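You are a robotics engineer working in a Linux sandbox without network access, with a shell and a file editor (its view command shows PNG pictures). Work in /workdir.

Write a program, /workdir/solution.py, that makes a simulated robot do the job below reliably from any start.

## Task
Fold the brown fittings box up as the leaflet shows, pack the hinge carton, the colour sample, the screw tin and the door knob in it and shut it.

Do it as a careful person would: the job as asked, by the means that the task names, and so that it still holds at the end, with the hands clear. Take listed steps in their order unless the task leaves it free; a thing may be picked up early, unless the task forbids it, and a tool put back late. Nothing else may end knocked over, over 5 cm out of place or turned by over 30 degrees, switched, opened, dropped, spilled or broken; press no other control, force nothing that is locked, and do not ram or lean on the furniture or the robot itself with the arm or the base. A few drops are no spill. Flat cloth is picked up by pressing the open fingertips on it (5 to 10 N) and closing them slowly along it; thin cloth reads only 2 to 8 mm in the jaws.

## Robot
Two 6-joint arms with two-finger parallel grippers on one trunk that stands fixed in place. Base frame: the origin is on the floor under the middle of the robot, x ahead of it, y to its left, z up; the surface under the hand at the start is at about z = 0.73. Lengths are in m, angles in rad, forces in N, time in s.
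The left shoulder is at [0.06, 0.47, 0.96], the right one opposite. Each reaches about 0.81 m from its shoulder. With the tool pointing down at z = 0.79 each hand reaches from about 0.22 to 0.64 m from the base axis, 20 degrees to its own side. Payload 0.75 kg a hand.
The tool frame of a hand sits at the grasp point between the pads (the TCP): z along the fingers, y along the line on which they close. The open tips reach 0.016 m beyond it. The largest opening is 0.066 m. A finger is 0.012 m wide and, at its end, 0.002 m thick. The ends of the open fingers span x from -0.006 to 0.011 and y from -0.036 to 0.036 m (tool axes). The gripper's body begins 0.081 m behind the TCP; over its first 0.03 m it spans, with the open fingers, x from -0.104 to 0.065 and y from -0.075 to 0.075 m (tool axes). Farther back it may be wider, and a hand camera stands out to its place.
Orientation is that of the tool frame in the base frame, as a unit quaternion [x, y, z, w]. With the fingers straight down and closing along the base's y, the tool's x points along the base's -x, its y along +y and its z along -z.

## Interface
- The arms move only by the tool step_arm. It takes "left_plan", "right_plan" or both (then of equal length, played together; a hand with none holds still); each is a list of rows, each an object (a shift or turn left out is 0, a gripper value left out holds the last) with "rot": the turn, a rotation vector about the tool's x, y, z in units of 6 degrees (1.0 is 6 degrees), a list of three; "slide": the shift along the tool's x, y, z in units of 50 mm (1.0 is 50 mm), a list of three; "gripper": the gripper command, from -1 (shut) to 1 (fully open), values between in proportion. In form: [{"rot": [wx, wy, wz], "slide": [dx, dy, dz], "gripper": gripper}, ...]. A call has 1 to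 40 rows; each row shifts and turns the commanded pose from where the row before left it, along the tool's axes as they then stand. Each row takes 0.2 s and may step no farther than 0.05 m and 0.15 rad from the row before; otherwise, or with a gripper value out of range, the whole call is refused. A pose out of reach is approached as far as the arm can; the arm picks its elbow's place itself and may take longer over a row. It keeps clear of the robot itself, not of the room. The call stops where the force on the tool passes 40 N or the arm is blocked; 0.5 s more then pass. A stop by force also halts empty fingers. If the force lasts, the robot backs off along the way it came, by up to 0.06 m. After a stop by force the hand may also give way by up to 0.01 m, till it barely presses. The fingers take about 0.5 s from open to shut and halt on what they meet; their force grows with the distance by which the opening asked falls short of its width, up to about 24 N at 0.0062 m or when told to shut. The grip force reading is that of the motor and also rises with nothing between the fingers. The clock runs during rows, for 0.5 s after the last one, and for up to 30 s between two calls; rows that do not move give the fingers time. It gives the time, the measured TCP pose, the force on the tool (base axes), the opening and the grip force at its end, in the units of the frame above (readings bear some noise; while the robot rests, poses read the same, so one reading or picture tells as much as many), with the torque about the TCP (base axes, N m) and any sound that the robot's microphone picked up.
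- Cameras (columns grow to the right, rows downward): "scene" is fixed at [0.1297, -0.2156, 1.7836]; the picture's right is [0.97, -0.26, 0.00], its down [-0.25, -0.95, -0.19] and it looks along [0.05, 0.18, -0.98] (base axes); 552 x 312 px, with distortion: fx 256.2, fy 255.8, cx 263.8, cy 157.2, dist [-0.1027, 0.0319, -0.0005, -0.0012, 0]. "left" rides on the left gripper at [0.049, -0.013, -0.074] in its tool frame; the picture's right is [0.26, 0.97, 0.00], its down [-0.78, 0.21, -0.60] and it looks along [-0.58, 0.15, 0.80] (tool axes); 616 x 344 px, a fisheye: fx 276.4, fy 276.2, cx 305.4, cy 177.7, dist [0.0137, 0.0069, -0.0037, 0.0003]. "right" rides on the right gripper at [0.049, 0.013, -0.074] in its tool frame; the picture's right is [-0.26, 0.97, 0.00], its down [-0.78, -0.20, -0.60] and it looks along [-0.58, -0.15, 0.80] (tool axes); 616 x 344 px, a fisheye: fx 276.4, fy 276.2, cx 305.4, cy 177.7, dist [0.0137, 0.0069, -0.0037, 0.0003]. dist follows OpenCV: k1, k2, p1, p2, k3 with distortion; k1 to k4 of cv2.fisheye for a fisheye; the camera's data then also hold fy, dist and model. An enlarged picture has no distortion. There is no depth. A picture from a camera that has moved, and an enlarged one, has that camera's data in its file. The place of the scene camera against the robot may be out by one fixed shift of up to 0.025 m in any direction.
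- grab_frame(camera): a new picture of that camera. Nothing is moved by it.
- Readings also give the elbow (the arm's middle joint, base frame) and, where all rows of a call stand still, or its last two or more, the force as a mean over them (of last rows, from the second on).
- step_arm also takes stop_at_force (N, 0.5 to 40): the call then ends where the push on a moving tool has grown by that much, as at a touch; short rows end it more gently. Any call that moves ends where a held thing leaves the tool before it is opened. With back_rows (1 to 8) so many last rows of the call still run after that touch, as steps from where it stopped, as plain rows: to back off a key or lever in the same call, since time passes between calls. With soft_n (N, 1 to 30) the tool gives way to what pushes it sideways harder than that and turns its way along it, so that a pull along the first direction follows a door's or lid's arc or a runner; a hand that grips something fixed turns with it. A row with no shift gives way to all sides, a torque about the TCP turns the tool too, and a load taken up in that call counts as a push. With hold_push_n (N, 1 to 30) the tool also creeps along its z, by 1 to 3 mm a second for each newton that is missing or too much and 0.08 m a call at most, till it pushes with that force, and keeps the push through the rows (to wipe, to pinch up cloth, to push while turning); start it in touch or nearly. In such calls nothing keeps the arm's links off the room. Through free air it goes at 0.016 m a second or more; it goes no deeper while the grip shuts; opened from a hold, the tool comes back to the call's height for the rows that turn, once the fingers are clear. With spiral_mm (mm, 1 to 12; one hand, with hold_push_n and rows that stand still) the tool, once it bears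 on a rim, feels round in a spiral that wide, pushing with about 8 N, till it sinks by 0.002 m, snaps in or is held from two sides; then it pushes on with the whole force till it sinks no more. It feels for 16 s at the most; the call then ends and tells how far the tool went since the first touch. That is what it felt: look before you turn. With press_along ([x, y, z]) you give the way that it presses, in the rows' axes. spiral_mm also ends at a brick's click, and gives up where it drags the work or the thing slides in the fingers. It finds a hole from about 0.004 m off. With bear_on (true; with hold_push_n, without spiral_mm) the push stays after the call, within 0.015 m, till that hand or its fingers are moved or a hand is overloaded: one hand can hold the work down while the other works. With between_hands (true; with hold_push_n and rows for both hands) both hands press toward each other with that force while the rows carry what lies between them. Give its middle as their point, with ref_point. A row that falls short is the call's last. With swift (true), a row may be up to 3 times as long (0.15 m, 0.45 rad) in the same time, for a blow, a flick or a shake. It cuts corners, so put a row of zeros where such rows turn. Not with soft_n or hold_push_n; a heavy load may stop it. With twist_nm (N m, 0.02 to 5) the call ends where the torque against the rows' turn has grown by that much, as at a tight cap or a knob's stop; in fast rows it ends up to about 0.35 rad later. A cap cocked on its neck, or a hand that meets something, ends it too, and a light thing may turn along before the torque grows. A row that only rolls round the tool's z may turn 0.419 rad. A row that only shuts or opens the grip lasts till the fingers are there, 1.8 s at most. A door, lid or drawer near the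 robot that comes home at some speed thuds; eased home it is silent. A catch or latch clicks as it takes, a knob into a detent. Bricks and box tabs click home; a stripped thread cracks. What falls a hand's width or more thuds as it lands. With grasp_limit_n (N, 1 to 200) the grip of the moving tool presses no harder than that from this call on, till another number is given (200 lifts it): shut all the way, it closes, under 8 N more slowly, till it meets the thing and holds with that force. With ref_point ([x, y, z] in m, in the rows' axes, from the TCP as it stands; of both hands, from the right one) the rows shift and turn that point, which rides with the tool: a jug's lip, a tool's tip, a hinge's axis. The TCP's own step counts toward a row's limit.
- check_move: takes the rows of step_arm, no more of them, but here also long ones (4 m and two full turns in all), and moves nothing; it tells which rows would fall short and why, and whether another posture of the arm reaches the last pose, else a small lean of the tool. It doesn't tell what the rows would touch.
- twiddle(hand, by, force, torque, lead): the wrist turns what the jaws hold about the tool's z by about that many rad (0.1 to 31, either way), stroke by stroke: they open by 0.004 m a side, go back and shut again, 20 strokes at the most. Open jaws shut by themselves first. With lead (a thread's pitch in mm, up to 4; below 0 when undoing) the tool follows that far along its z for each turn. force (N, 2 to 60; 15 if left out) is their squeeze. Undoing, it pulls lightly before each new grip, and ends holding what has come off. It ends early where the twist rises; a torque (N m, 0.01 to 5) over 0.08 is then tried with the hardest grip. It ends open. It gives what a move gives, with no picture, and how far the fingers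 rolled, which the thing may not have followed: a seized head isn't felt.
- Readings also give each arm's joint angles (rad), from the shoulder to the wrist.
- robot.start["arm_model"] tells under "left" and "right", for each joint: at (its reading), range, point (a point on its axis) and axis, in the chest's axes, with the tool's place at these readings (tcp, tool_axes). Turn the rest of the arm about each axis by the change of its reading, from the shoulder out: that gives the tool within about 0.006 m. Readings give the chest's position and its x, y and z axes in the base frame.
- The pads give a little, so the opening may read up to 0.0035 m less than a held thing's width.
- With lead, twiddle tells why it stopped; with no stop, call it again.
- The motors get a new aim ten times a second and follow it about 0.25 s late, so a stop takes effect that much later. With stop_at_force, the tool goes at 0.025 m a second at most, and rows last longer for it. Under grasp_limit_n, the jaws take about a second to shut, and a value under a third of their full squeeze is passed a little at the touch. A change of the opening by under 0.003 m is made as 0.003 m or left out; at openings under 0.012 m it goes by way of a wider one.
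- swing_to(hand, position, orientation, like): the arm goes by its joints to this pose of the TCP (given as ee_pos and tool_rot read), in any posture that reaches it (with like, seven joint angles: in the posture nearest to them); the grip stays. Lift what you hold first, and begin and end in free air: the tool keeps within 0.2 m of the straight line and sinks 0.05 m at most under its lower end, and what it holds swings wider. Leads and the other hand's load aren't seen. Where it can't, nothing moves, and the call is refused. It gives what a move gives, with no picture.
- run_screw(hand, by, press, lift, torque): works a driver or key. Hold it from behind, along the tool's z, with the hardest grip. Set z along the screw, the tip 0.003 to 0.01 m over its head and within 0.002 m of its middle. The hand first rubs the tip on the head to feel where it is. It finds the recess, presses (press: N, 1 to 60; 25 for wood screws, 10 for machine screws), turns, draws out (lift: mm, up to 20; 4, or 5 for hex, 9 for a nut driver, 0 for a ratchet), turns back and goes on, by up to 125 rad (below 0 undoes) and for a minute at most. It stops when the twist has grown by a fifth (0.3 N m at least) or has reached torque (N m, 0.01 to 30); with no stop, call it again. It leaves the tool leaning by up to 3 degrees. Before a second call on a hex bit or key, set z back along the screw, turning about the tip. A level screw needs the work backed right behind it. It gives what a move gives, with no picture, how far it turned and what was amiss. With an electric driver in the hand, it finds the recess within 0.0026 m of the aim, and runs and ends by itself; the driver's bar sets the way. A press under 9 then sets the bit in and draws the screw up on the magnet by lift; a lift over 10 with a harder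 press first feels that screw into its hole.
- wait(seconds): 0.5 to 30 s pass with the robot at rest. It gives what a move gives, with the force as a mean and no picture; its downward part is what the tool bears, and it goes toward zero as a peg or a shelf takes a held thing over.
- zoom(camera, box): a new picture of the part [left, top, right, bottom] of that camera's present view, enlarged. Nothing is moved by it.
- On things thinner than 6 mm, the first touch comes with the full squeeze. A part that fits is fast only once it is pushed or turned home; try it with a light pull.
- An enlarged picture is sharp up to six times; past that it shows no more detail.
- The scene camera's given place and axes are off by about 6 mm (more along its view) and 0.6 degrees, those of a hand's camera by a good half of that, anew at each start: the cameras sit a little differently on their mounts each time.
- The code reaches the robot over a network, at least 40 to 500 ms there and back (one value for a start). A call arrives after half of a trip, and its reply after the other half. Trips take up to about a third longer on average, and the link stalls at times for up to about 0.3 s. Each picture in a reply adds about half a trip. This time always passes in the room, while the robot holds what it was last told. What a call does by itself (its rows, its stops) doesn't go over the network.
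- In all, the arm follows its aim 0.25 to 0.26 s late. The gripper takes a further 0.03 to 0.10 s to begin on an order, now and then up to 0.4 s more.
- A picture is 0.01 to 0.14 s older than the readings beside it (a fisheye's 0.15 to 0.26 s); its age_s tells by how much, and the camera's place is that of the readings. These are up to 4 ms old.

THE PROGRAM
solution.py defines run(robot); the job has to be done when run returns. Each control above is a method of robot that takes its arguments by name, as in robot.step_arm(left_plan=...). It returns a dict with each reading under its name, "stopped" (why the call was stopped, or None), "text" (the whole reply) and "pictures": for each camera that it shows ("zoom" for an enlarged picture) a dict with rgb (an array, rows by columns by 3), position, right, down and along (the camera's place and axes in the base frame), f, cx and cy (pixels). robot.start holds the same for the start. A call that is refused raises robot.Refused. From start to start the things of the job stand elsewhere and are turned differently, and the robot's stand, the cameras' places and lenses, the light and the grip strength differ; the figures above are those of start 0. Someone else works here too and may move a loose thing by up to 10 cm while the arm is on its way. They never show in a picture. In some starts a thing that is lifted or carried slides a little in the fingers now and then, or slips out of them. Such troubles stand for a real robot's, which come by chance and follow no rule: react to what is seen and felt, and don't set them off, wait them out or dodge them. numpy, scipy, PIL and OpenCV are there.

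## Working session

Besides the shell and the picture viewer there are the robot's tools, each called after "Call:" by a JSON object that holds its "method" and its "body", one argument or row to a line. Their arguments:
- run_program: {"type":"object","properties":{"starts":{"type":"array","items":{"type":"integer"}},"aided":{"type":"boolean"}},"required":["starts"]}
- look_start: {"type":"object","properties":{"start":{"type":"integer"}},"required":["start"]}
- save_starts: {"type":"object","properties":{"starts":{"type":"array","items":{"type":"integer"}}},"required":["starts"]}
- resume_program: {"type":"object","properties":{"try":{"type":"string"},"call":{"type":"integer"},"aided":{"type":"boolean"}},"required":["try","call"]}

Start 0 reads:
time_s: 0.0
left_ee_pos: [0.3554, 0.2196, 1.0216]
left_tool_rot: [0.002, 1.0, 0.006, -0.005]
left_wrist_force: [-0.2, 0.0, 0.0]
left_torque: [0.01, 0.03, -0.02]
left_grip_width: 0.0659
left_grasp_force: 0.0
left_joint angles: [0.703, 0.11, 0.0, 1.562, -0.002, 1.485, 0.7]
left_elbow: [0.1299, 0.4099, 1.2519]
right_ee_pos: [0.2803, -0.0693, 1.0474]
right_tool_rot: [-0.002, 1.0, -0.007, -0.003]
right_wrist_force: [0.2, 0.8, -0.2]
right_torque: [0.02, -0.01, 0.01]
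right_grip_width: 0.0659
right_grasp_force: 0.1
right_joint angles: [1.068, 0.361, 0.0, 1.115, 0.0, 1.681, 1.063]
right_elbow: [0.138, -0.328, 1.2191]
chest position: [0.0, 0.0002, 0.9599]
chest axes: [[1.0, 0.0, 0.0], [0.0, 1.0, 0.0], [0.0, 0.0, 1.0]]
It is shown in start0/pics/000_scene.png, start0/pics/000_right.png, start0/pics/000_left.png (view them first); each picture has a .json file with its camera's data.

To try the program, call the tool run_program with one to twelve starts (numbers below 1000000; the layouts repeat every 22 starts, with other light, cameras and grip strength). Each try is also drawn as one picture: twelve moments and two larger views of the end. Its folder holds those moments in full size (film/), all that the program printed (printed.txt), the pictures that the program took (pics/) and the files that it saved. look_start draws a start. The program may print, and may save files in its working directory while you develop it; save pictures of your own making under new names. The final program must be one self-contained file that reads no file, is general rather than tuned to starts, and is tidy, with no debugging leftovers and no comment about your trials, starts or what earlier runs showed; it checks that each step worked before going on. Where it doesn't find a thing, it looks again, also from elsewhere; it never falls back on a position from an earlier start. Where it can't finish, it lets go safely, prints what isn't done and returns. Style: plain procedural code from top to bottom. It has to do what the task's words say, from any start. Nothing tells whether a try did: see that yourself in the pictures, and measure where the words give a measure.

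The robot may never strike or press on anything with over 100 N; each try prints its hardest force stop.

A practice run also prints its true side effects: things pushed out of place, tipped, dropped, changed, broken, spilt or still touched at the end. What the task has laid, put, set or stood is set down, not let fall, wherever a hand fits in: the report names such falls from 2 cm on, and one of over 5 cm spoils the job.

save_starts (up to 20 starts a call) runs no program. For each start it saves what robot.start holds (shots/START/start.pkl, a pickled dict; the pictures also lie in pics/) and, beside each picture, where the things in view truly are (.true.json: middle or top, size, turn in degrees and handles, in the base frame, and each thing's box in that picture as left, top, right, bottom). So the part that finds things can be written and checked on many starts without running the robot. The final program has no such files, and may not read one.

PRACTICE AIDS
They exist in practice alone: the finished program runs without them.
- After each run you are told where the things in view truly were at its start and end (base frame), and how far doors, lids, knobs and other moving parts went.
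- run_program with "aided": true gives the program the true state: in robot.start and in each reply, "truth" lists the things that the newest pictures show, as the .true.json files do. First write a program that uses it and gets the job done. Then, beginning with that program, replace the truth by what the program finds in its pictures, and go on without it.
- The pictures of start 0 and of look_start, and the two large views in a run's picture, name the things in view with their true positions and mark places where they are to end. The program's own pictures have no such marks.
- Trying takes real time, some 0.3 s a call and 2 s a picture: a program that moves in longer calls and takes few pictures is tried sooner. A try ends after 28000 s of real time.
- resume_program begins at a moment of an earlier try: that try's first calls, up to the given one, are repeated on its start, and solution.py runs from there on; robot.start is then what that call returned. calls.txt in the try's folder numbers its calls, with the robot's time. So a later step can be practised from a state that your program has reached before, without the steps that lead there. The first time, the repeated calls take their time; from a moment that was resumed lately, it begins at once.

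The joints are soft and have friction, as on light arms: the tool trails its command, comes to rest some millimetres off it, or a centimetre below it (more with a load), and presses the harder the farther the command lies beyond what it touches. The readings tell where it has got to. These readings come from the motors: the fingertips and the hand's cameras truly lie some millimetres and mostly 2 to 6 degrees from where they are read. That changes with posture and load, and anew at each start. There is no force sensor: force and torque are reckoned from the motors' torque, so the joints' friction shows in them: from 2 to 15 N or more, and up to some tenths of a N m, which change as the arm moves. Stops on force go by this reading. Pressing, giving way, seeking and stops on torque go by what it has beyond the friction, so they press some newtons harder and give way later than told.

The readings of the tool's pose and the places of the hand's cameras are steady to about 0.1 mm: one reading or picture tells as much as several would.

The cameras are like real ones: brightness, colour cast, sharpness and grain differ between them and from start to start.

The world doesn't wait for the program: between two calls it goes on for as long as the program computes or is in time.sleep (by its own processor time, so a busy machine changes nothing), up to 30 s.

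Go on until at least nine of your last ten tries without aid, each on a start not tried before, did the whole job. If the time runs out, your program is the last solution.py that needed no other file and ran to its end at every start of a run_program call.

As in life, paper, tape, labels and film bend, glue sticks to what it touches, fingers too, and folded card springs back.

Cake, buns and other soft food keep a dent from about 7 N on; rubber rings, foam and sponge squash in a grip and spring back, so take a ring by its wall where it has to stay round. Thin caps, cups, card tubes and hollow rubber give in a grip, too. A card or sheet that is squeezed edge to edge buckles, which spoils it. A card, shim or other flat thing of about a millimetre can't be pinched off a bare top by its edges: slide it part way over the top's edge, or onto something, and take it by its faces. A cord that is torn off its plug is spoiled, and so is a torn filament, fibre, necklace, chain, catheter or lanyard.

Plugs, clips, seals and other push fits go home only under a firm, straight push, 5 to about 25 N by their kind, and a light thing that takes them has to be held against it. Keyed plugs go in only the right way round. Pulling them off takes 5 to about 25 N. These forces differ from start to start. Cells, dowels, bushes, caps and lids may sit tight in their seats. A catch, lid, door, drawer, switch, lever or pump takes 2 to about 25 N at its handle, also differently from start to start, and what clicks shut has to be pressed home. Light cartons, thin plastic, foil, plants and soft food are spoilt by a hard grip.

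```bash
cd /workdir; ls -laR . | head -50; nproc; free -g; python3 -c "import cv2, scipy, numpy; print(cv2.__version__, scipy.__version__, numpy.__version__)"; cat start0/pics/*.json
```

```text
.:
total 16
drwxr-xr-x  4 agent agent 4096 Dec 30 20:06 .
drwxr-xr-x 22 root  root  4096 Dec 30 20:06 ..
drwxr-xr-x  2 agent agent 4096 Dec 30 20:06 pics
drwxr-xr-x  3 agent agent 4096 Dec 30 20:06 start0

./pics:
total 8
drwxr-xr-x 2 agent agent 4096 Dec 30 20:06 .
drwxr-xr-x 4 agent agent 4096 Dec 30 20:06 ..

./start0:
total 12
drwxr-xr-x 3 agent agent 4096 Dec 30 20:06 .
drwxr-xr-x 4 agent agent 4096 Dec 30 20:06 ..
drwxr-xr-x 2 agent agent 4096 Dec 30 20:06 pics

./start0/pics:
total 832
drwxr-xr-x 2 agent agent   4096 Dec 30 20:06 .
drwxr-xr-x 3 agent agent   4096 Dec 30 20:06 ..
-rw-r--r-- 1 agent agent    273 Jan  1  1970 000_left.json
-rw-r--r-- 1 agent agent 286804 Jan  1  1970 000_left.png
-rw-r--r-- 1 agent agent    277 Jan  1  1970 000_right.json
-rw-r--r-- 1 agent agent 278485 Jan  1  1970 000_right.png
-rw-r--r-- 1 agent agent    277 Jan  1  1970 000_scene.json
-rw-r--r-- 1 agent agent 259974 Jan  1  1970 000_scene.png
2
               total        used        free      shared  buff/cache   available
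Mem:               3           0           3           0           0           3
Swap:              0           0           0
4.12.0 1.16.1 2.3.5
{"position": [0.3082, 0.2063, 1.0955], "right": [-0.2523, 0.9675, 0.016], "down": [0.7833, 0.1945, 0.5905], "along": [0.5681, 0.1614, -0.8069], "f": 276.4, "cx": 305.4, "cy": 177.7, "fy": 276.2, "dist": [0.0137, 0.0069, -0.0037, 0.0003], "model": "fisheye", "age_s": 0.178}{"position": [0.2322, -0.0541, 1.1217], "right": [0.2521, 0.9676, -0.0146], "down": [0.7814, -0.1948, 0.5928], "along": [0.5708, -0.1609, -0.8052], "f": 276.4, "cx": 305.4, "cy": 177.7, "fy": 276.2, "dist": [0.0137, 0.0069, -0.0037, 0.0003], "model": "fisheye", "age_s": 0.155}{"position": [0.1297, -0.2156, 1.7836], "right": [0.9669, -0.2553, 0.0], "down": [-0.2506, -0.949, -0.1914], "along": [0.0488, 0.185, -0.9815], "f": 256.2, "cx": 263.8, "cy": 157.2, "fy": 255.8, "dist": [-0.1027, 0.0319, -0.0005, -0.0012, 0], "model": "radial", "age_s": 0.025}
```

View /workdir/start0/pics/000_scene.png

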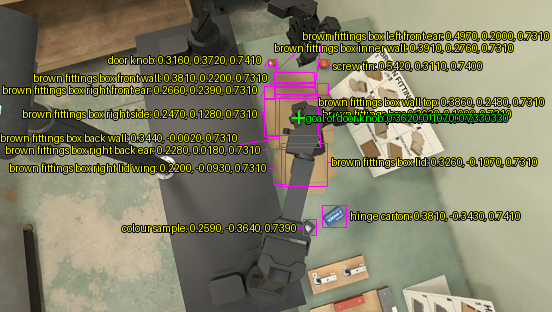

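View /workdir/start0/pics/000_right.png

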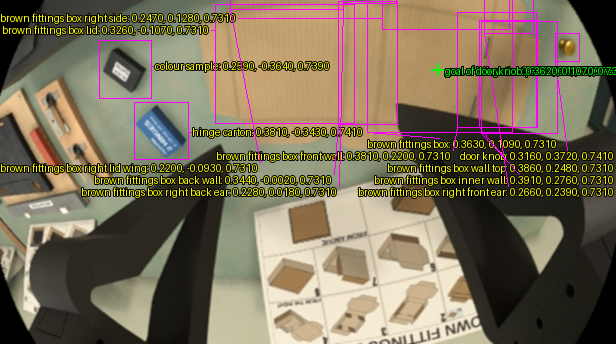

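View /workdir/start0/pics/000_left.png

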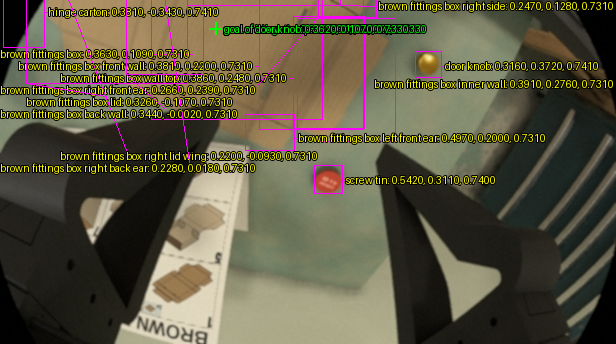

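Call:
{"method": "save_starts", "body": {
  "starts": [0,1,2,3,4,5,6,7,8,9,10,11,12,13,14,15,16,17,18,19]
}}

```text
shots/0: start.pkl, pics/000_scene.true.json, pics/000_right.true.json, pics/000_left.true.json
shots/1: start.pkl, pics/000_scene.true.json, pics/000_right.true.json, pics/000_left.true.json
shots/2: start.pkl, pics/000_scene.true.json, pics/000_right.true.json, pics/000_left.true.json
shots/3: start.pkl, pics/000_scene.true.json, pics/000_right.true.json, pics/000_left.true.json
shots/4: start.pkl, pics/000_scene.true.json, pics/000_right.true.json, pics/000_left.true.json
shots/5: start.pkl, pics/000_scene.true.json, pics/000_right.true.json, pics/000_left.true.json
shots/6: start.pkl, pics/000_scene.true.json, pics/000_right.true.json, pics/000_left.true.json
shots/7: start.pkl, pics/000_scene.true.json, pics/000_right.true.json, pics/000_left.true.json
shots/8: start.pkl, pics/000_scene.true.json, pics/000_right.true.json, pics/000_left.true.json
shots/9: start.pkl, pics/000_scene.true.json, pics/000_right.true.json, pics/000_left.true.json
shots/10: start.pkl, pics/000_scene.true.json, pics/000_right.true.json, pics/000_left.true.json
shots/11: start.pkl, pics/000_scene.true.json, pics/000_right.true.json, pics/000_left.true.json
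shots/12: start.pkl, pics/000_scene.true.json, pics/000_right.true.json, pics/000_left.true.json
shots/13: start.pkl, pics/000_scene.true.json, pics/000_right.true.json, pics/000_left.true.json
shots/14: start.pkl, pics/000_scene.true.json, pics/000_right.true.json, pics/000_left.true.json
shots/15: start.pkl, pics/000_scene.true.json, pics/000_right.true.json, pics/000_left.true.json
shots/16: start.pkl, pics/000_scene.true.json, pics/000_right.true.json, pics/000_left.true.json
shots/17: start.pkl, pics/000_scene.true.json, pics/000_right.true.json, pics/000_left.true.json
shots/18: start.pkl, pics/000_scene.true.json, pics/000_right.true.json, pics/000_left.true.json
shots/19: start.pkl, pics/000_scene.true.json, pics/000_right.true.json, pics/000_left.true.json
```

Call:
{"method": "save_starts", "body": {
  "starts": [20,21,22,23]
}}

```text
shots/20: start.pkl, pics/000_scene.true.json, pics/000_right.true.json, pics/000_left.true.json
shots/21: start.pkl, pics/000_scene.true.json, pics/000_right.true.json, pics/000_left.true.json
shots/22: start.pkl, pics/000_scene.true.json, pics/000_right.true.json, pics/000_left.true.json
shots/23: start.pkl, pics/000_scene.true.json, pics/000_right.true.json, pics/000_left.true.json
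```

```bash
cd /workdir; ls -R shots/0; python3 - <<'E'
import pickle, json
s=pickle.load(open('shots/0/start.pkl','rb'))
for k,v in s.items():
    if k=='pictures':
        for c,p in v.items():
            print(c,{a:(b if a!='rgb' else b.shape) for a,b in p.items()})
    else: print(k,repr(v))
for t in json.load(open('shots/0/pics/000_scene.true.json')): print(t)
E
cat shots/0/pics/000_scene.true.json | head -c 6000
```

```text
shots/0:
pics
start.pkl

shots/0/pics:
000_left.json
000_left.png
000_left.true.json
000_right.json
000_right.png
000_right.true.json
000_scene.json
000_scene.png
000_scene.true.json
stopped None
text 'time_s: 0.0\nleft_ee_pos: [0.3554, 0.2196, 1.0216]\nleft_tool_rot: [0.002, 1.0, 0.006, -0.005]\nleft_wrist_force: [-0.2, 0.0, 0.0]\nleft_torque: [0.01, 0.03, -0.02]\nleft_grip_width: 0.0659\nleft_grasp_force: 0.0\nleft_joint angles: [0.703, 0.11, 0.0, 1.562, -0.002, 1.485, 0.7]\nleft_elbow: [0.1299, 0.4099, 1.2519]\nright_ee_pos: [0.2803, -0.0693, 1.0474]\nright_tool_rot: [-0.002, 1.0, -0.007, -0.003]\nright_wrist_force: [0.2, 0.8, -0.2]\nright_torque: [0.02, -0.01, 0.01]\nright_grip_width: 0.0659\nright_grasp_force: 0.1\nright_joint angles: [1.068, 0.361, 0.0, 1.115, 0.0, 1.681, 1.063]\nright_elbow: [0.138, -0.328, 1.2191]\nchest position: [0.0, 0.0002, 0.9599]\nchest axes: [[1.0, 0.0, 0.0], [0.0, 1.0, 0.0], [0.0, 0.0, 1.0]]'
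time_s 0.0
left_ee_pos [0.3554, 0.2196, 1.0216]
left_tool_rot [0.002, 1.0, 0.006, -0.005]
left_wrist_force [-0.2, 0.0, 0.0]
left_torque [0.01, 0.03, -0.02]
left_grip_width 0.0659
left_grasp_force 0.0
left_joint angles [0.703, 0.11, 0.0, 1.562, -0.002, 1.485, 0.7]
left_elbow [0.1299, 0.4099, 1.2519]
right_ee_pos [0.2803, -0.0693, 1.0474]
right_tool_rot [-0.002, 1.0, -0.007, -0.003]
right_wrist_force [0.2, 0.8, -0.2]
right_torque [0.02, -0.01, 0.01]
right_grip_width 0.0659
right_grasp_force 0.1
right_joint angles [1.068, 0.361, 0.0, 1.115, 0.0, 1.681, 1.063]
right_elbow [0.138, -0.328, 1.2191]
chest position [0.0, 0.0002, 0.9599]
chest axes [[1.0, 0.0, 0.0], [0.0, 1.0, 0.0], [0.0, 0.0, 1.0]]
scene {'position': array([ 0.1297, -0.2156,  1.7836]), 'right': array([ 0.9669, -0.2553,  0.    ]), 'down': array([-0.2506, -0.949 , -0.1914]), 'along': array([ 0.0488,  0.185 , -0.9815]), 'f': 256.2, 'cx': 263.8, 'cy': 157.2, 'fy': 255.8, 'dist': array([-0.1027,  0.0319, -0.0005, -0.0012,  0.    ]), 'model': 'radial', 'age_s': 0.025, 'rgb': (312, 552, 3)}
right {'position': array([ 0.2322, -0.0541,  1.1217]), 'right': array([ 0.2521,  0.9676, -0.0146]), 'down': array([ 0.7814, -0.1948,  0.5928]), 'along': array([ 0.5708, -0.1609, -0.8052]), 'f': 276.4, 'cx': 305.4, 'cy': 177.7, 'fy': 276.2, 'dist': array([ 0.0137,  0.0069, -0.0037,  0.0003]), 'model': 'fisheye', 'age_s': 0.155, 'rgb': (344, 616, 3)}
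left {'position': array([0.3082, 0.2063, 1.0955]), 'right': array([-0.2523,  0.9675,  0.016 ]), 'down': array([0.7833, 0.1945, 0.5905]), 'along': array([ 0.5681,  0.1614, -0.8069]), 'f': 276.4, 'cx': 305.4, 'cy': 177.7, 'fy': 276.2, 'dist': array([ 0.0137,  0.0069, -0.0037,  0.0003]), 'model': 'fisheye', 'age_s': 0.178, 'rgb': (344, 616, 3)}
arm_model {'left': {'at': [0.70372, 0.10978, 0.0, 1.56294, -0.0014, 1.4851, 0.69918], 'range': [[-3.05433, 3.05433], [-1.81514, 1.22173], [0.0, 0.0], [0.03491, 3.10669], [-3.05433, 3.05433], [-1.8326, 2.19911], [-3.05433, 3.05433]], 'point': [[0.06, 0.47, -0.0481], [0.06, 0.47, 0.0], [0.06, 0.47, 0.0], [0.1302, 0.4104, 0.2917], [0.2819, 0.2817, 0.2713], [0.3577, 0.2173, 0.2612], [0.3565, 0.2185, 0.1565]], 'axis': [[0.0, 0.0, -1.0], [0.647, 0.7625, 0.0], [0.0, 0.0, 0.0], [0.647, 0.7625, 0.0], [-0.7585, 0.6437, 0.1016], [0.6471, 0.7624, 0.0013], [0.0114, -0.0114, 0.9999]], 'slides': [False, False, False, False, False, False, False], 'tcp': [0.3555, 0.2196, 0.0615], 'tool_axes': [[-0.9999, 0.0037, 0.0107], [0.0038, 0.9999, 0.0114], [-0.0106, 0.0114, -0.9999]]}, 'right': {'at': [1.06814, 0.36198, 0.0, 1.11596, 0.00017, 1.6804, 1.0636], 'range': [[-3.05433, 3.05433], [-1.81514, 1.22173], [0.0, 0.0], [0.03491, 3.10669], [-3.05433, 3.05433], [-1.8326, 2.19911], [-3.05433, 3.05433]], 'point': [[0.06, -0.47, -0.048], [0.06, -0.47, 0.0], [0.06, -0.47, 0.0], [0.138, -0.3281, 0.2595], [0.234, -0.1536, 0.278], [0.2819, -0.0663, 0.2873], [0.2811, -0.0679, 0.1825]], 'axis': [[0.0, 0.0, 1.0], [-0.8763, 0.4818, 0.0], [0.0, 0.0, 0.0], [-0.8763, 0.4818, 0.0], [0.4797, 0.8725, 0.0927], [-0.8763, 0.4818, 0.0001], [-0.0082, -0.0147, -0.9999]], 'slides': [False, False, False, False, False, False, False], 'tcp': [0.2804, -0.0693, 0.0875], 'tool_axes': [[-1.0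, -0.0037, 0.0075], [-0.0038, 0.9999, -0.0147], [-0.0074, -0.0147, -0.9999]]}}
time_s
things
{"time_s": 0.0, "things": [{"name": "brown fittings box", "centre": [0.363, 0.109, 0.731], "size": [0.183, 0.173, 0.003], "yaw": 170.0, "tilt": 0, "foot_top_z": [0.73, 0.733], "box": [275, 94, 318, 135]}, {"name": "hinge carton", "centre": [0.381, -0.343, 0.741], "size": [0.082, 0.046, 0.023], "yaw": -161.0, "tilt": 0, "foot_top_z": [0.73, 0.753], "box": [322, 205, 346, 227]}, {"name": "brown fittings box inside", "top": [0.362, 0.107, 0.733], "size": [0.156, 0.136], "yaw": 170.0}, {"name": "colour sample", "centre": [0.259, -0.364, 0.739], "size": [0.066, 0.044, 0.018], "yaw": -144.0, "tilt": 0, "foot_top_z": [0.73, 0.748], "box": [303, 219, 316, 235]}, {"name": "screw tin", "centre": [0.542, 0.311, 0.74], "size": [0.043, 0.043, 0.021], "yaw": -99.0, "tilt": 0, "foot_top_z": [0.73, 0.751], "box": [318, 59, 329, 69]}, {"name": "door knob", "centre": [0.316, 0.372, 0.741], "size": [0.03, 0.03, 0.023], "yaw": 147.0, "tilt": 0, "foot_top_z": [0.73, 0.753], "box": [268, 59, 276, 66]}, {"name": "brown fittings box front wall", "centre": [0.381, 0.22, 0.731], "moves": "turns", "axis": [0.99, -0.17, 0.0], "pivot": [0.377, 0.194, 0.731], "now": -0.0, "shut_open": [90.0, 0.0], "box": [274, 83, 317, 98]}, {"name": "brown fittings box wall top", "centre": [0.386, 0.248, 0.731], "moves": "turns", "axis": [0.99, -0.17, 0.0], "pivot": [0.385, 0.244, 0.731], "now": -0.0, "shut_open": [90.0, 0.0], "box": [275, 82, 314, 87]}, {"name": "brown fittings box inner wall", "centre": [0.391, 0.276, 0.731], "handles": [[0.394, 0.293, 0.731]], "moves": "turns", "axis": [0.99, -0.17, 0.0], "pivot": [0.387, 0.251, 0.731], "now": -0.0, "shut_open": [90.0, 0.0], "box": [274, 72, 314, 86]}, {"name": "brown fittings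 box right front ear", "centre": [0.266, 0.239, 0.731], "handles": [[0.274, 0.261, 0.731]], "moves": "turns", "axis": [0.99, -0.17, 0.0], "pivot": [0.26, 0.211, 0.731], "now": -0.0, "shut_open": [90.0, 0.0], "box": [264, 86, 275, 99]}, {"name": "brown fittings box lid", "centre": [0.326, -0.107, 0.731], "moves": "turns", "axis": [-0.99, 0.17, 0.0], "pivot": [0.34, -0.027, 0.731], "now": 0.0, "shut_open": [90.0, 0.0], "box": [281, 143, 327, 186]}, {"name": "brown fittings box right side", "centre": [0.247, 0.128, 0.731], "moves": "turns", "axis": [0.17, 0.99, 0.0], "pivot": [0.272, 0.124, 0.731], "now": 0.0, "shut_open": [90.0, 0.0], "box": [264, 98, 279, 136]}, {"name": "brown fittings box right lid wing", "centre": [0.22, -0.093, 0.731], "handles": [[0.203, -0.102, 0.731]], "moves": "turns", "axis": [0.17, 0.99, 0.0], "pivot": [0.24, -0.093, 0.731], "now": 0.0, "shut_open": [90.0, 0.0], "box": [273, 149, 285, 184]}, {"name": "brown fittings box left front ear", "centre": [0.497, 0.2, 0.731], "handles": [[0.49, 0.224, 0.731]], "moves": "turns", "axis": [0.99, -0.17, 0.0], "pivot": [0.492, 0.171, 0.731], "now": -0.0, "shut_open": [90.0, 0.0], "box": [315, 83, 328, 95]}, {"name": "brown fittings box back wall", "centre": [0.344, -0.002, 0.731], "moves": "turns", "axis": [-0.99, 0.17, 0.0], "pivot": [0.348, 0.023, 0.731], "now": -0.0, "shut_open": [90.0, 0.0], "box": [279, 135, 320, 147]}, {"name": "brown fittings box right back ear", "centre": [0.228, 0.018, 0.731], "handles": [[0.229, -0.004, 0.731]], "moves": "turns", "axis": [-0.99, 0.17, 0.0], "pivot": [0.233, 0.046, 0.731], "now": 0.0, "shut_open": [90.0, 0.0], "box": [267, 135, 279, 149]}]}
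```

```bash
cd /workdir; mkdir -p view; python3 - <<'E'
import cv2, numpy as np
for c in ['scene','left','right']:
    im=cv2.imread(f'shots/0/pics/000_{c}.png'); cv2.imwrite(f'view/s0_{c}.png',cv2.resize(im,None,fx=2.5,fy=2.5,interpolation=cv2.INTER_CUBIC))
ims=[cv2.imread(f'shots/{i}/pics/000_scene.png') for i in range(24)]
for k in range(2):
    g=np.vstack([np.hstack(ims[k*12+r*3:k*12+r*3+3]) for r in range(4)])
    cv2.imwrite(f'view/grid{k}.png',g)
E
```

```text
(no output)
```

View /workdir/view/s0_right.png

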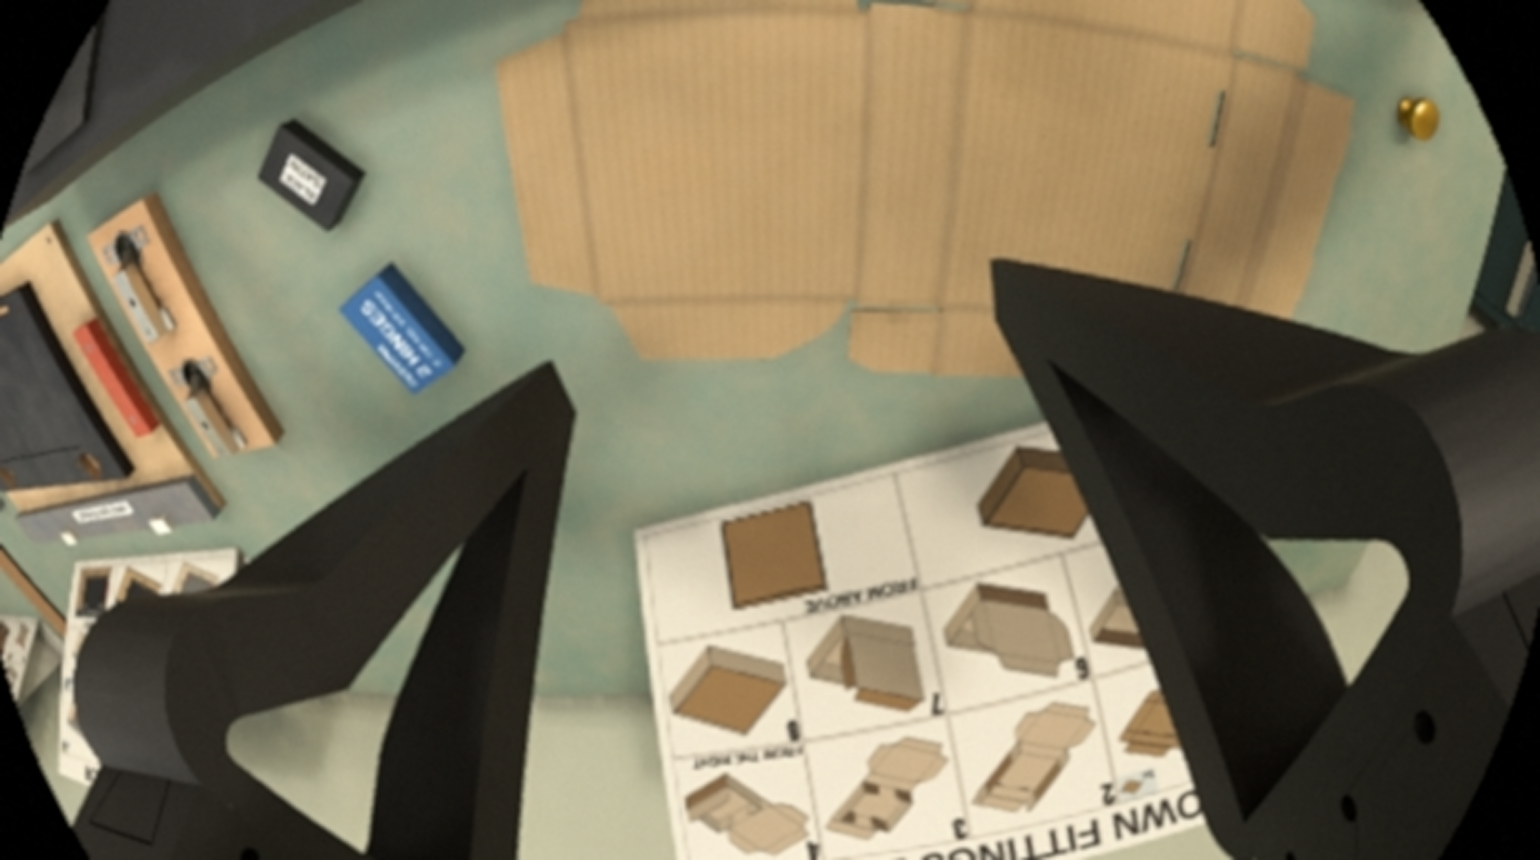

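View /workdir/view/grid0.png

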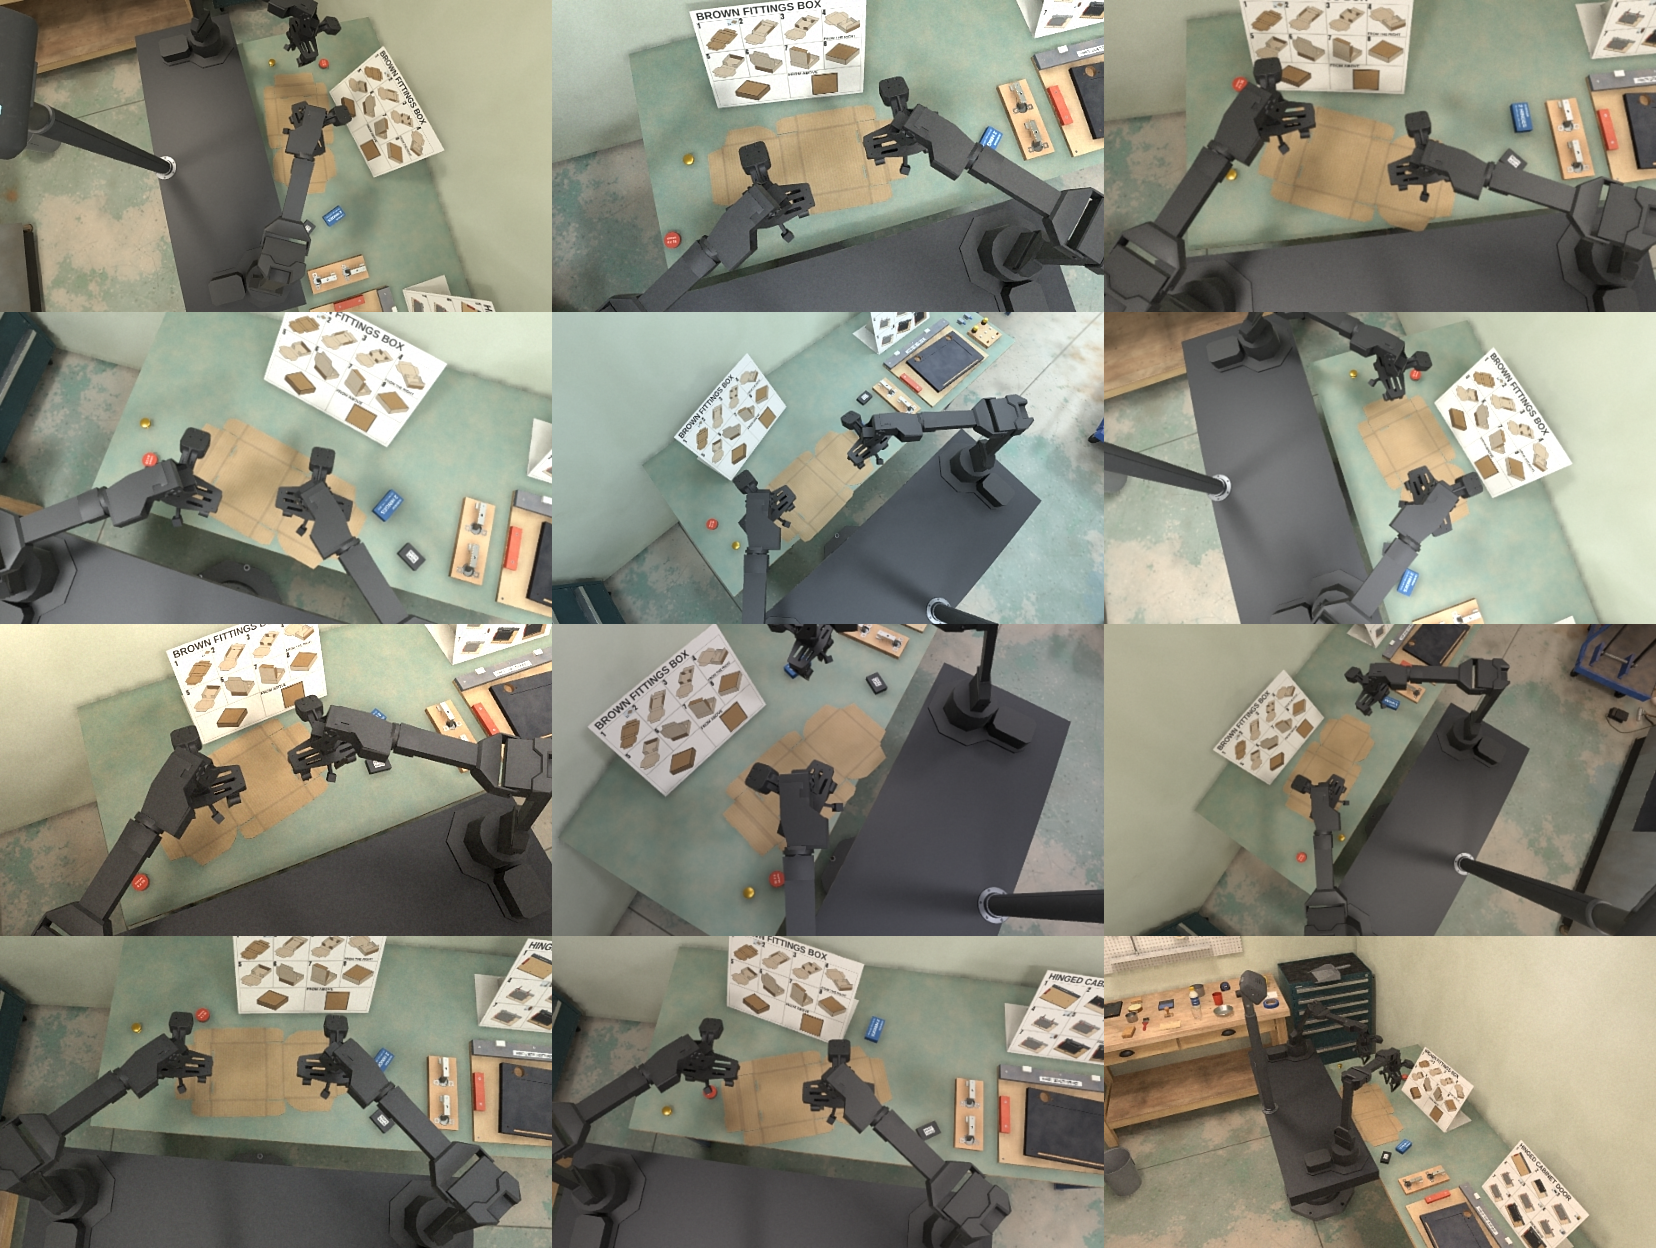

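View /workdir/view/grid1.png

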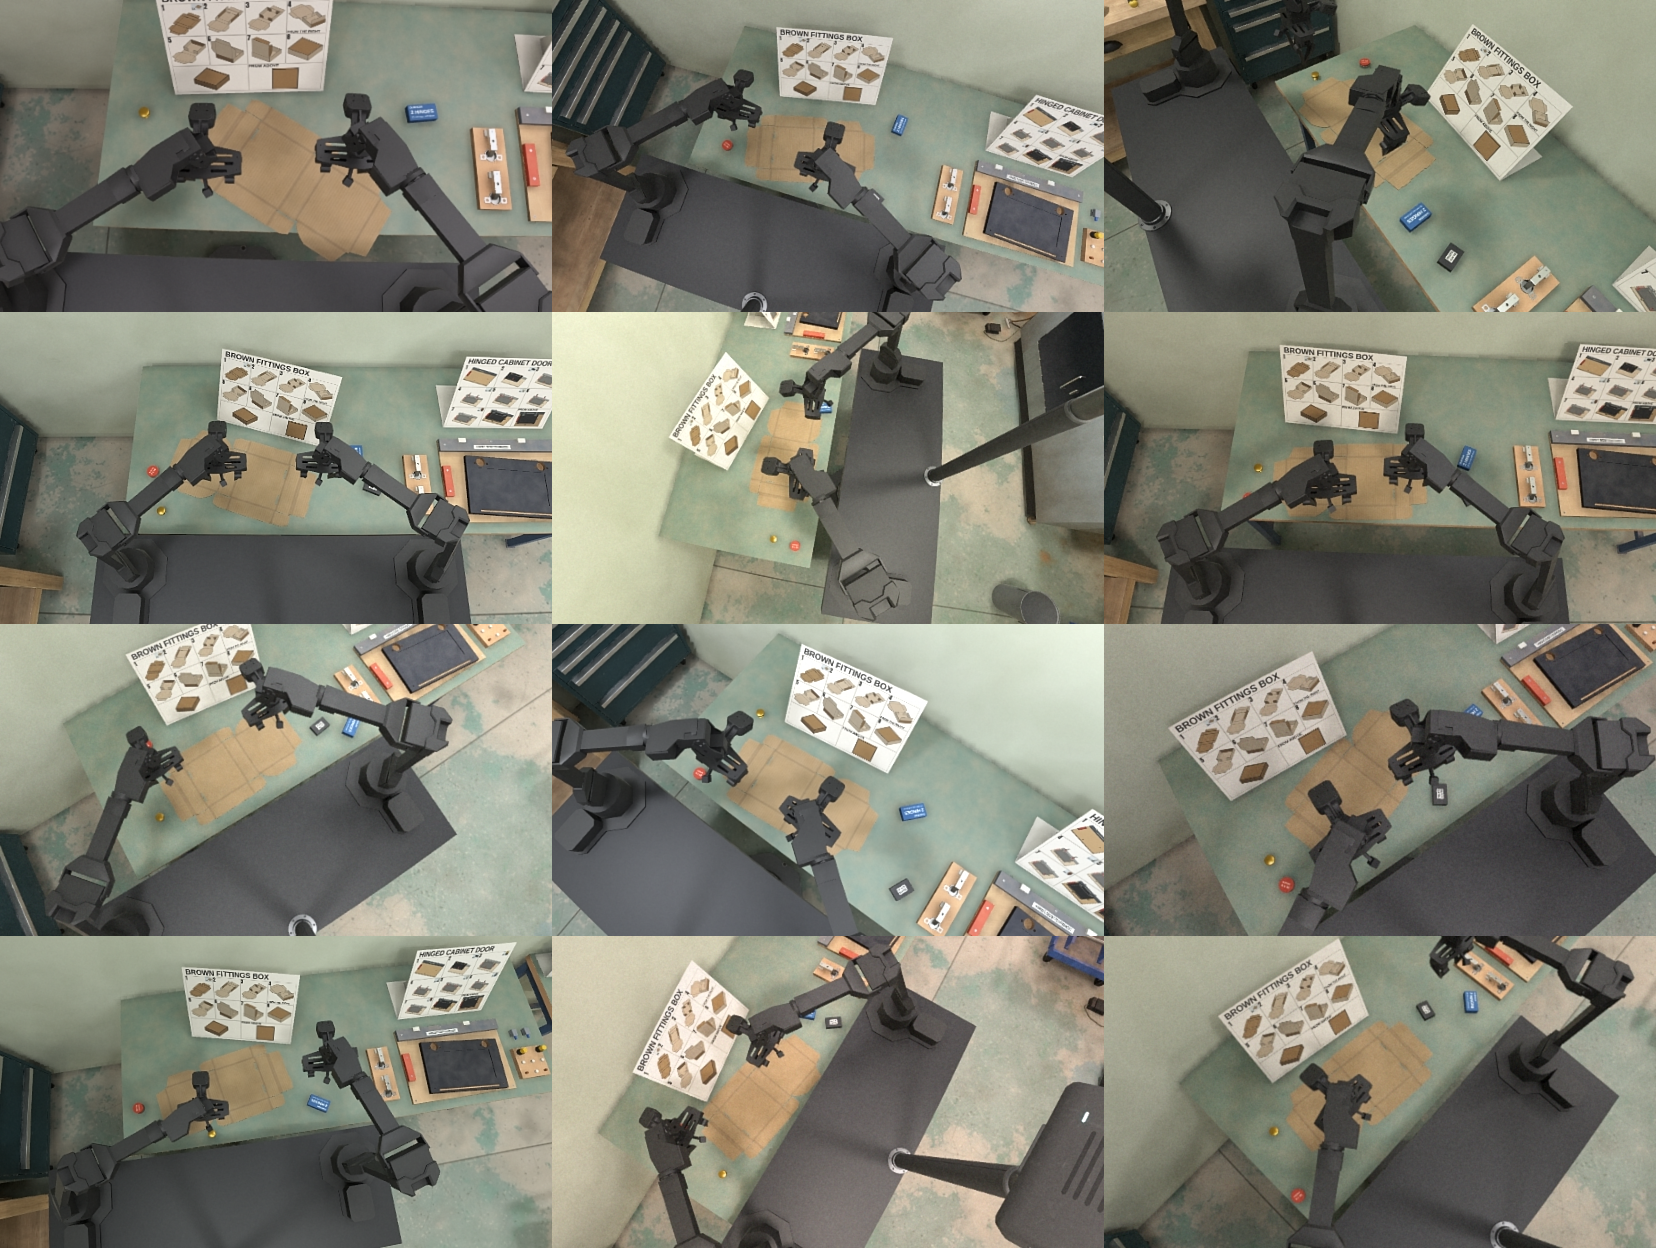

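```bash
cd /workdir; python3 - <<'E'
import json,pickle
for i in range(24):
    T={}
    for c in ['scene','left','right']:
        for t in json.load(open(f'shots/{i}/pics/000_{c}.true.json'))['things']: T[t['name']]=t
    s=pickle.load(open(f'shots/{i}/start.pkl','rb'))
    b=T['brown fittings box']
    fw=T.get('brown fittings box front wall',{}).get('pivot'); bw=T.get('brown fittings box back wall',{}).get('pivot')
    print(i,'box',b['centre'],b['size'],b['yaw'],'fw',fw,'bw',bw,'in',T.get('brown fittings box inside',{}).get('size'))
    print('    ',[(n[:5],T[n]['centre'],T[n]['size'],T[n]['yaw']) for n in ['hinge carton','colour sample','screw tin','door knob'] if n in T])
    print('    cam',s['scene']['position'],s['scene']['f'],s['scene']['rgb'].shape, s['left']['f'],s['left']['rgb'].shape, s['chest position'])
names=set()
for i in range(24):
    for c in ['scene','left','right']:
        for t in json.load(open(f'shots/{i}/pics/000_{c}.true.json'))['things']: names.add(t['name'])
print(names)
E
cat > solution.py <<'E'
def run(robot):
    print(robot.start.keys())
    r = robot.zoom(camera="scene", box=[130,0,320,110])
    print(r.keys())
    print(r['text'])
    for b in ([135,10,225,60],[215,0,315,55],[145,45,235,80],[215,35,315,80],[150,65,315,110]):
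        robot.zoom(camera="scene", box=b)
    for t in robot.start['truth']: print(t)
E
```

```text
0 box [0.363, 0.109, 0.731] [0.183, 0.173, 0.003] 170.0 fw [0.377, 0.194, 0.731] bw [0.348, 0.023, 0.731] in [0.156, 0.136]
     [('hinge', [0.381, -0.343, 0.741], [0.082, 0.046, 0.023], -161.0), ('colou', [0.259, -0.364, 0.739], [0.066, 0.044, 0.018], -144.0), ('screw', [0.542, 0.311, 0.74], [0.043, 0.043, 0.021], -99.0), ('door ', [0.316, 0.372, 0.741], [0.03, 0.03, 0.023], 147.0)]Traceback (most recent call last):
  File "<stdin>", line 11, in <module>
KeyError: 'scene'
```

Call:
{"method": "run_program", "body": {
  "starts": [1],
  "aided": true
}}

```text
start 1: the program ran to its end; ended at 3 s after 6 calls; force stops 0; side effects: none; picture: runs/003_start1/film.png
truly, at the start (base frame, m): brown fittings box middle [0.42, -0.142, 0.731], turned -6.0 degrees; hinge carton middle [0.345, -0.581, 0.741], turned 133.0 degrees; brown fittings box inside top [0.42, -0.14, 0.733], turned -6.0 degrees; colour sample middle [0.445, -0.437, 0.739], turned -20.0 degrees; screw tin middle [0.317, 0.332, 0.74], turned -97.0 degrees; door knob middle [0.521, 0.244, 0.741], turned -120.0 degrees; brown fittings box left front ear middle [0.292, -0.242, 0.731], turned to -0.0 degrees (shut 90.0, open 0.0); brown fittings box front wall middle [0.409, -0.254, 0.731], turned to -0.0 degrees (shut 90.0, open 0.0); brown fittings box wall top middle [0.406, -0.283, 0.731], turned to -0.0 degrees (shut 90.0, open 0.0); brown fittings box inner wall middle [0.403, -0.311, 0.731], turned to -0.0 degrees (shut 90.0, open 0.0); brown fittings box left back ear middle [0.315, -0.019, 0.731], turned to 0.0 degrees (shut 90.0, open 0.0); brown fittings box left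 side middle [0.303, -0.13, 0.731], turned to 0.0 degrees (shut 90.0, open 0.0); brown fittings box left lid wing middle [0.336, 0.09, 0.731], turned to 0.0 degrees (shut 90.0, open 0.0); brown fittings box right front ear middle [0.525, -0.266, 0.731], turned to -0.0 degrees (shut 90.0, open 0.0); brown fittings box back wall middle [0.431, -0.03, 0.731], turned to -0.0 degrees (shut 90.0, open 0.0); brown fittings box lid middle [0.442, 0.076, 0.731], turned to 0.0 degrees (shut 90.0, open 0.0)
truly, at the end (base frame, m): brown fittings box middle [0.42, -0.142, 0.731], turned -6.0 degrees; hinge carton middle [0.345, -0.581, 0.741], turned 133.0 degrees; brown fittings box inside top [0.42, -0.14, 0.733], turned -6.0 degrees; colour sample middle [0.445, -0.437, 0.739], turned -20.0 degrees; screw tin middle [0.317, 0.332, 0.74], turned -97.0 degrees; door knob middle [0.521, 0.244, 0.741], turned -120.0 degrees; brown fittings box left front ear middle [0.292, -0.242, 0.731], turned to -0.0 degrees (shut 90.0, open 0.0); brown fittings box front wall middle [0.409, -0.254, 0.731], turned to -0.0 degrees (shut 90.0, open 0.0); brown fittings box wall top middle [0.406, -0.283, 0.731], turned to -0.0 degrees (shut 90.0, open 0.0); brown fittings box inner wall middle [0.403, -0.311, 0.731], turned to -0.0 degrees (shut 90.0, open 0.0); brown fittings box left back ear middle [0.315, -0.019, 0.731], turned to 0.0 degrees (shut 90.0, open 0.0); brown fittings box left side middle [0.303, -0.13, 0.731], turned to 0.0 degrees (shut 90.0, open 0.0); brown fittings box left lid wing middle [0.336, 0.09, 0.731], turned to 0.0 degrees (shut 90.0, open 0.0); brown fittings box right front ear middle [0.525, -0.266, 0.731], turned to -0.0 degrees (shut 90.0, open 0.0); brown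 fittings box back wall middle [0.431, -0.03, 0.731], turned to -0.0 degrees (shut 90.0, open 0.0); brown fittings box lid middle [0.442, 0.076, 0.731], turned to 0.0 degrees (shut 90.0, open 0.0)
truly, parts that move: brown fittings box left front ear turns from 90 (shut) to 0 (open) degrees: -0 at the start, -0 to -0 on the way, -0 at the end; brown fittings box front wall turns from 90 (shut) to 0 (open) degrees: -0 at the start, -0 to -0 on the way, -0 at the end; brown fittings box wall top turns from 90 (shut) to 0 (open) degrees: -0 at the start, -0 to -0 on the way, -0 at the end; brown fittings box inner wall turns from 90 (shut) to 0 (open) degrees: -0 at the start, -0 to -0 on the way, -0 at the end; brown fittings box left back ear turns from 90 (shut) to 0 (open) degrees: 0 at the start, 0 to 0 on the way, 0 at the end; brown fittings box left side turns from 90 (shut) to 0 (open) degrees: 0 at the start, 0 to 0 on the way, 0 at the end; brown fittings box left lid wing turns from 90 (shut) to 0 (open) degrees: 0 at the start, 0 to 0 on the way, 0 at the end; brown fittings box right front ear turns from 90 (shut) to 0 (open) degrees: -0 at the start, -0 to -0 on the way, -0 at the end
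'centre': [0.445, -0.437, 0.739], 'size': [0.066, 0.044, 0.018], 'yaw': -20.0, 'tilt': 0, 'foot_top_z': [0.73, 0.748]}
{'name': 'screw tin', 'centre': [0.317, 0.332, 0.74], 'size': [0.043, 0.043, 0.021], 'yaw': -97.0, 'tilt': 0, 'foot_top_z': [0.73, 0.751]}
{'name': 'door knob', 'centre': [0.521, 0.244, 0.741], 'size': [0.03, 0.03, 0.023], 'yaw': -120.0, 'tilt': 0, 'foot_top_z': [0.73, 0.753]}
{'name': 'brown fittings box left front ear', 'centre': [0.292, -0.242, 0.731], 'handles': [[0.3, -0.266, 0.731]], 'moves': 'turns', 'axis': [-0.99, 0.1, 0.0], 'pivot': [0.294, -0.213, 0.731], 'now': -0.0, 'shut_open': [90.0, 0.0]}
{'name': 'brown fittings box front wall', 'centre': [0.409, -0.254, 0.731], 'moves': 'turns', 'axis': [-0.99, 0.1, 0.0], 'pivot': [0.411, -0.228, 0.731], 'now': -0.0, 'shut_open': [90.0, 0.0]}
{'name': 'brown fittings box wall top', 'centre': [0.406, -0.283, 0.731], 'moves': 'turns', 'axis': [-0.99, 0.1, 0.0], 'pivot': [0.406, -0.279, 0.731], 'now': -0.0, 'shut_open': [90.0, 0.0]}
{'name': 'brown fittings box inner wall', 'centre': [0.403, -0.311, 0.731], 'handles': [[0.401, -0.328, 0.731]], 'moves': 'turns', 'axis': [-0.99, 0.1, 0.0], 'pivot': [0.405, -0.286, 0.731], 'now': -0.0, 'shut_open': [90.0, 0.0]}
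{'name': 'brown fittings box left back ear', 'centre': [0.315, -0.019, 0.731], 'handles': [[0.327, 0.002, 0.731]], 'moves': 'turns', 'axis': [0.99, -0.1, 0.0], 'pivot': [0.311, -0.047, 0.731], 'now': 0.0, 'shut_open': [90.0, 0.0]}
{'name': 'brown fittings box left side', 'centre': [0.303, -0.13, 0.731], 'moves': 'turns', 'axis': [0.1, 0.99, 0.0], 'pivot': [0.329, -0.133, 0.731], 'now': 0.0, 'shut_open': [90.0, 0.0]}
{'name': 'brown fittings box left lid wing', 'centre': [0.336, 0.09, 0.731], 'handles': [[0.322, 0.103, 0.731]], 'moves': 'turns', 'axis': [0.1, 0.99, 0.0], 'pivot': [0.356, 0.085, 0.731], 'now': 0.0, 'shut_open': [90.0, 0.0]}
{'name': 'brown fittings box right front ear', 'centre': [0.525, -0.266, 0.731], 'handles': [[0.519, -0.288, 0.731]], 'moves': 'turns', 'axis': [-0.99, 0.1, 0.0], 'pivot': [0.529, -0.237, 0.731], 'now': -0.0, 'shut_open': [90.0, 0.0]}
{'name': 'brown fittings box back wall', 'centre': [0.431, -0.03, 0.731], 'moves': 'turns', 'axis': [0.99, -0.1, 0.0], 'pivot': [0.429, -0.056, 0.731], 'now': -0.0, 'shut_open': [90.0, 0.0]}
{'name': 'brown fittings box lid', 'centre': [0.442, 0.076, 0.731], 'moves': 'turns', 'axis': [0.99, -0.1, 0.0], 'pivot': [0.434, -0.005, 0.731], 'now': 0.0, 'shut_open': [90.0, 0.0]}
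```

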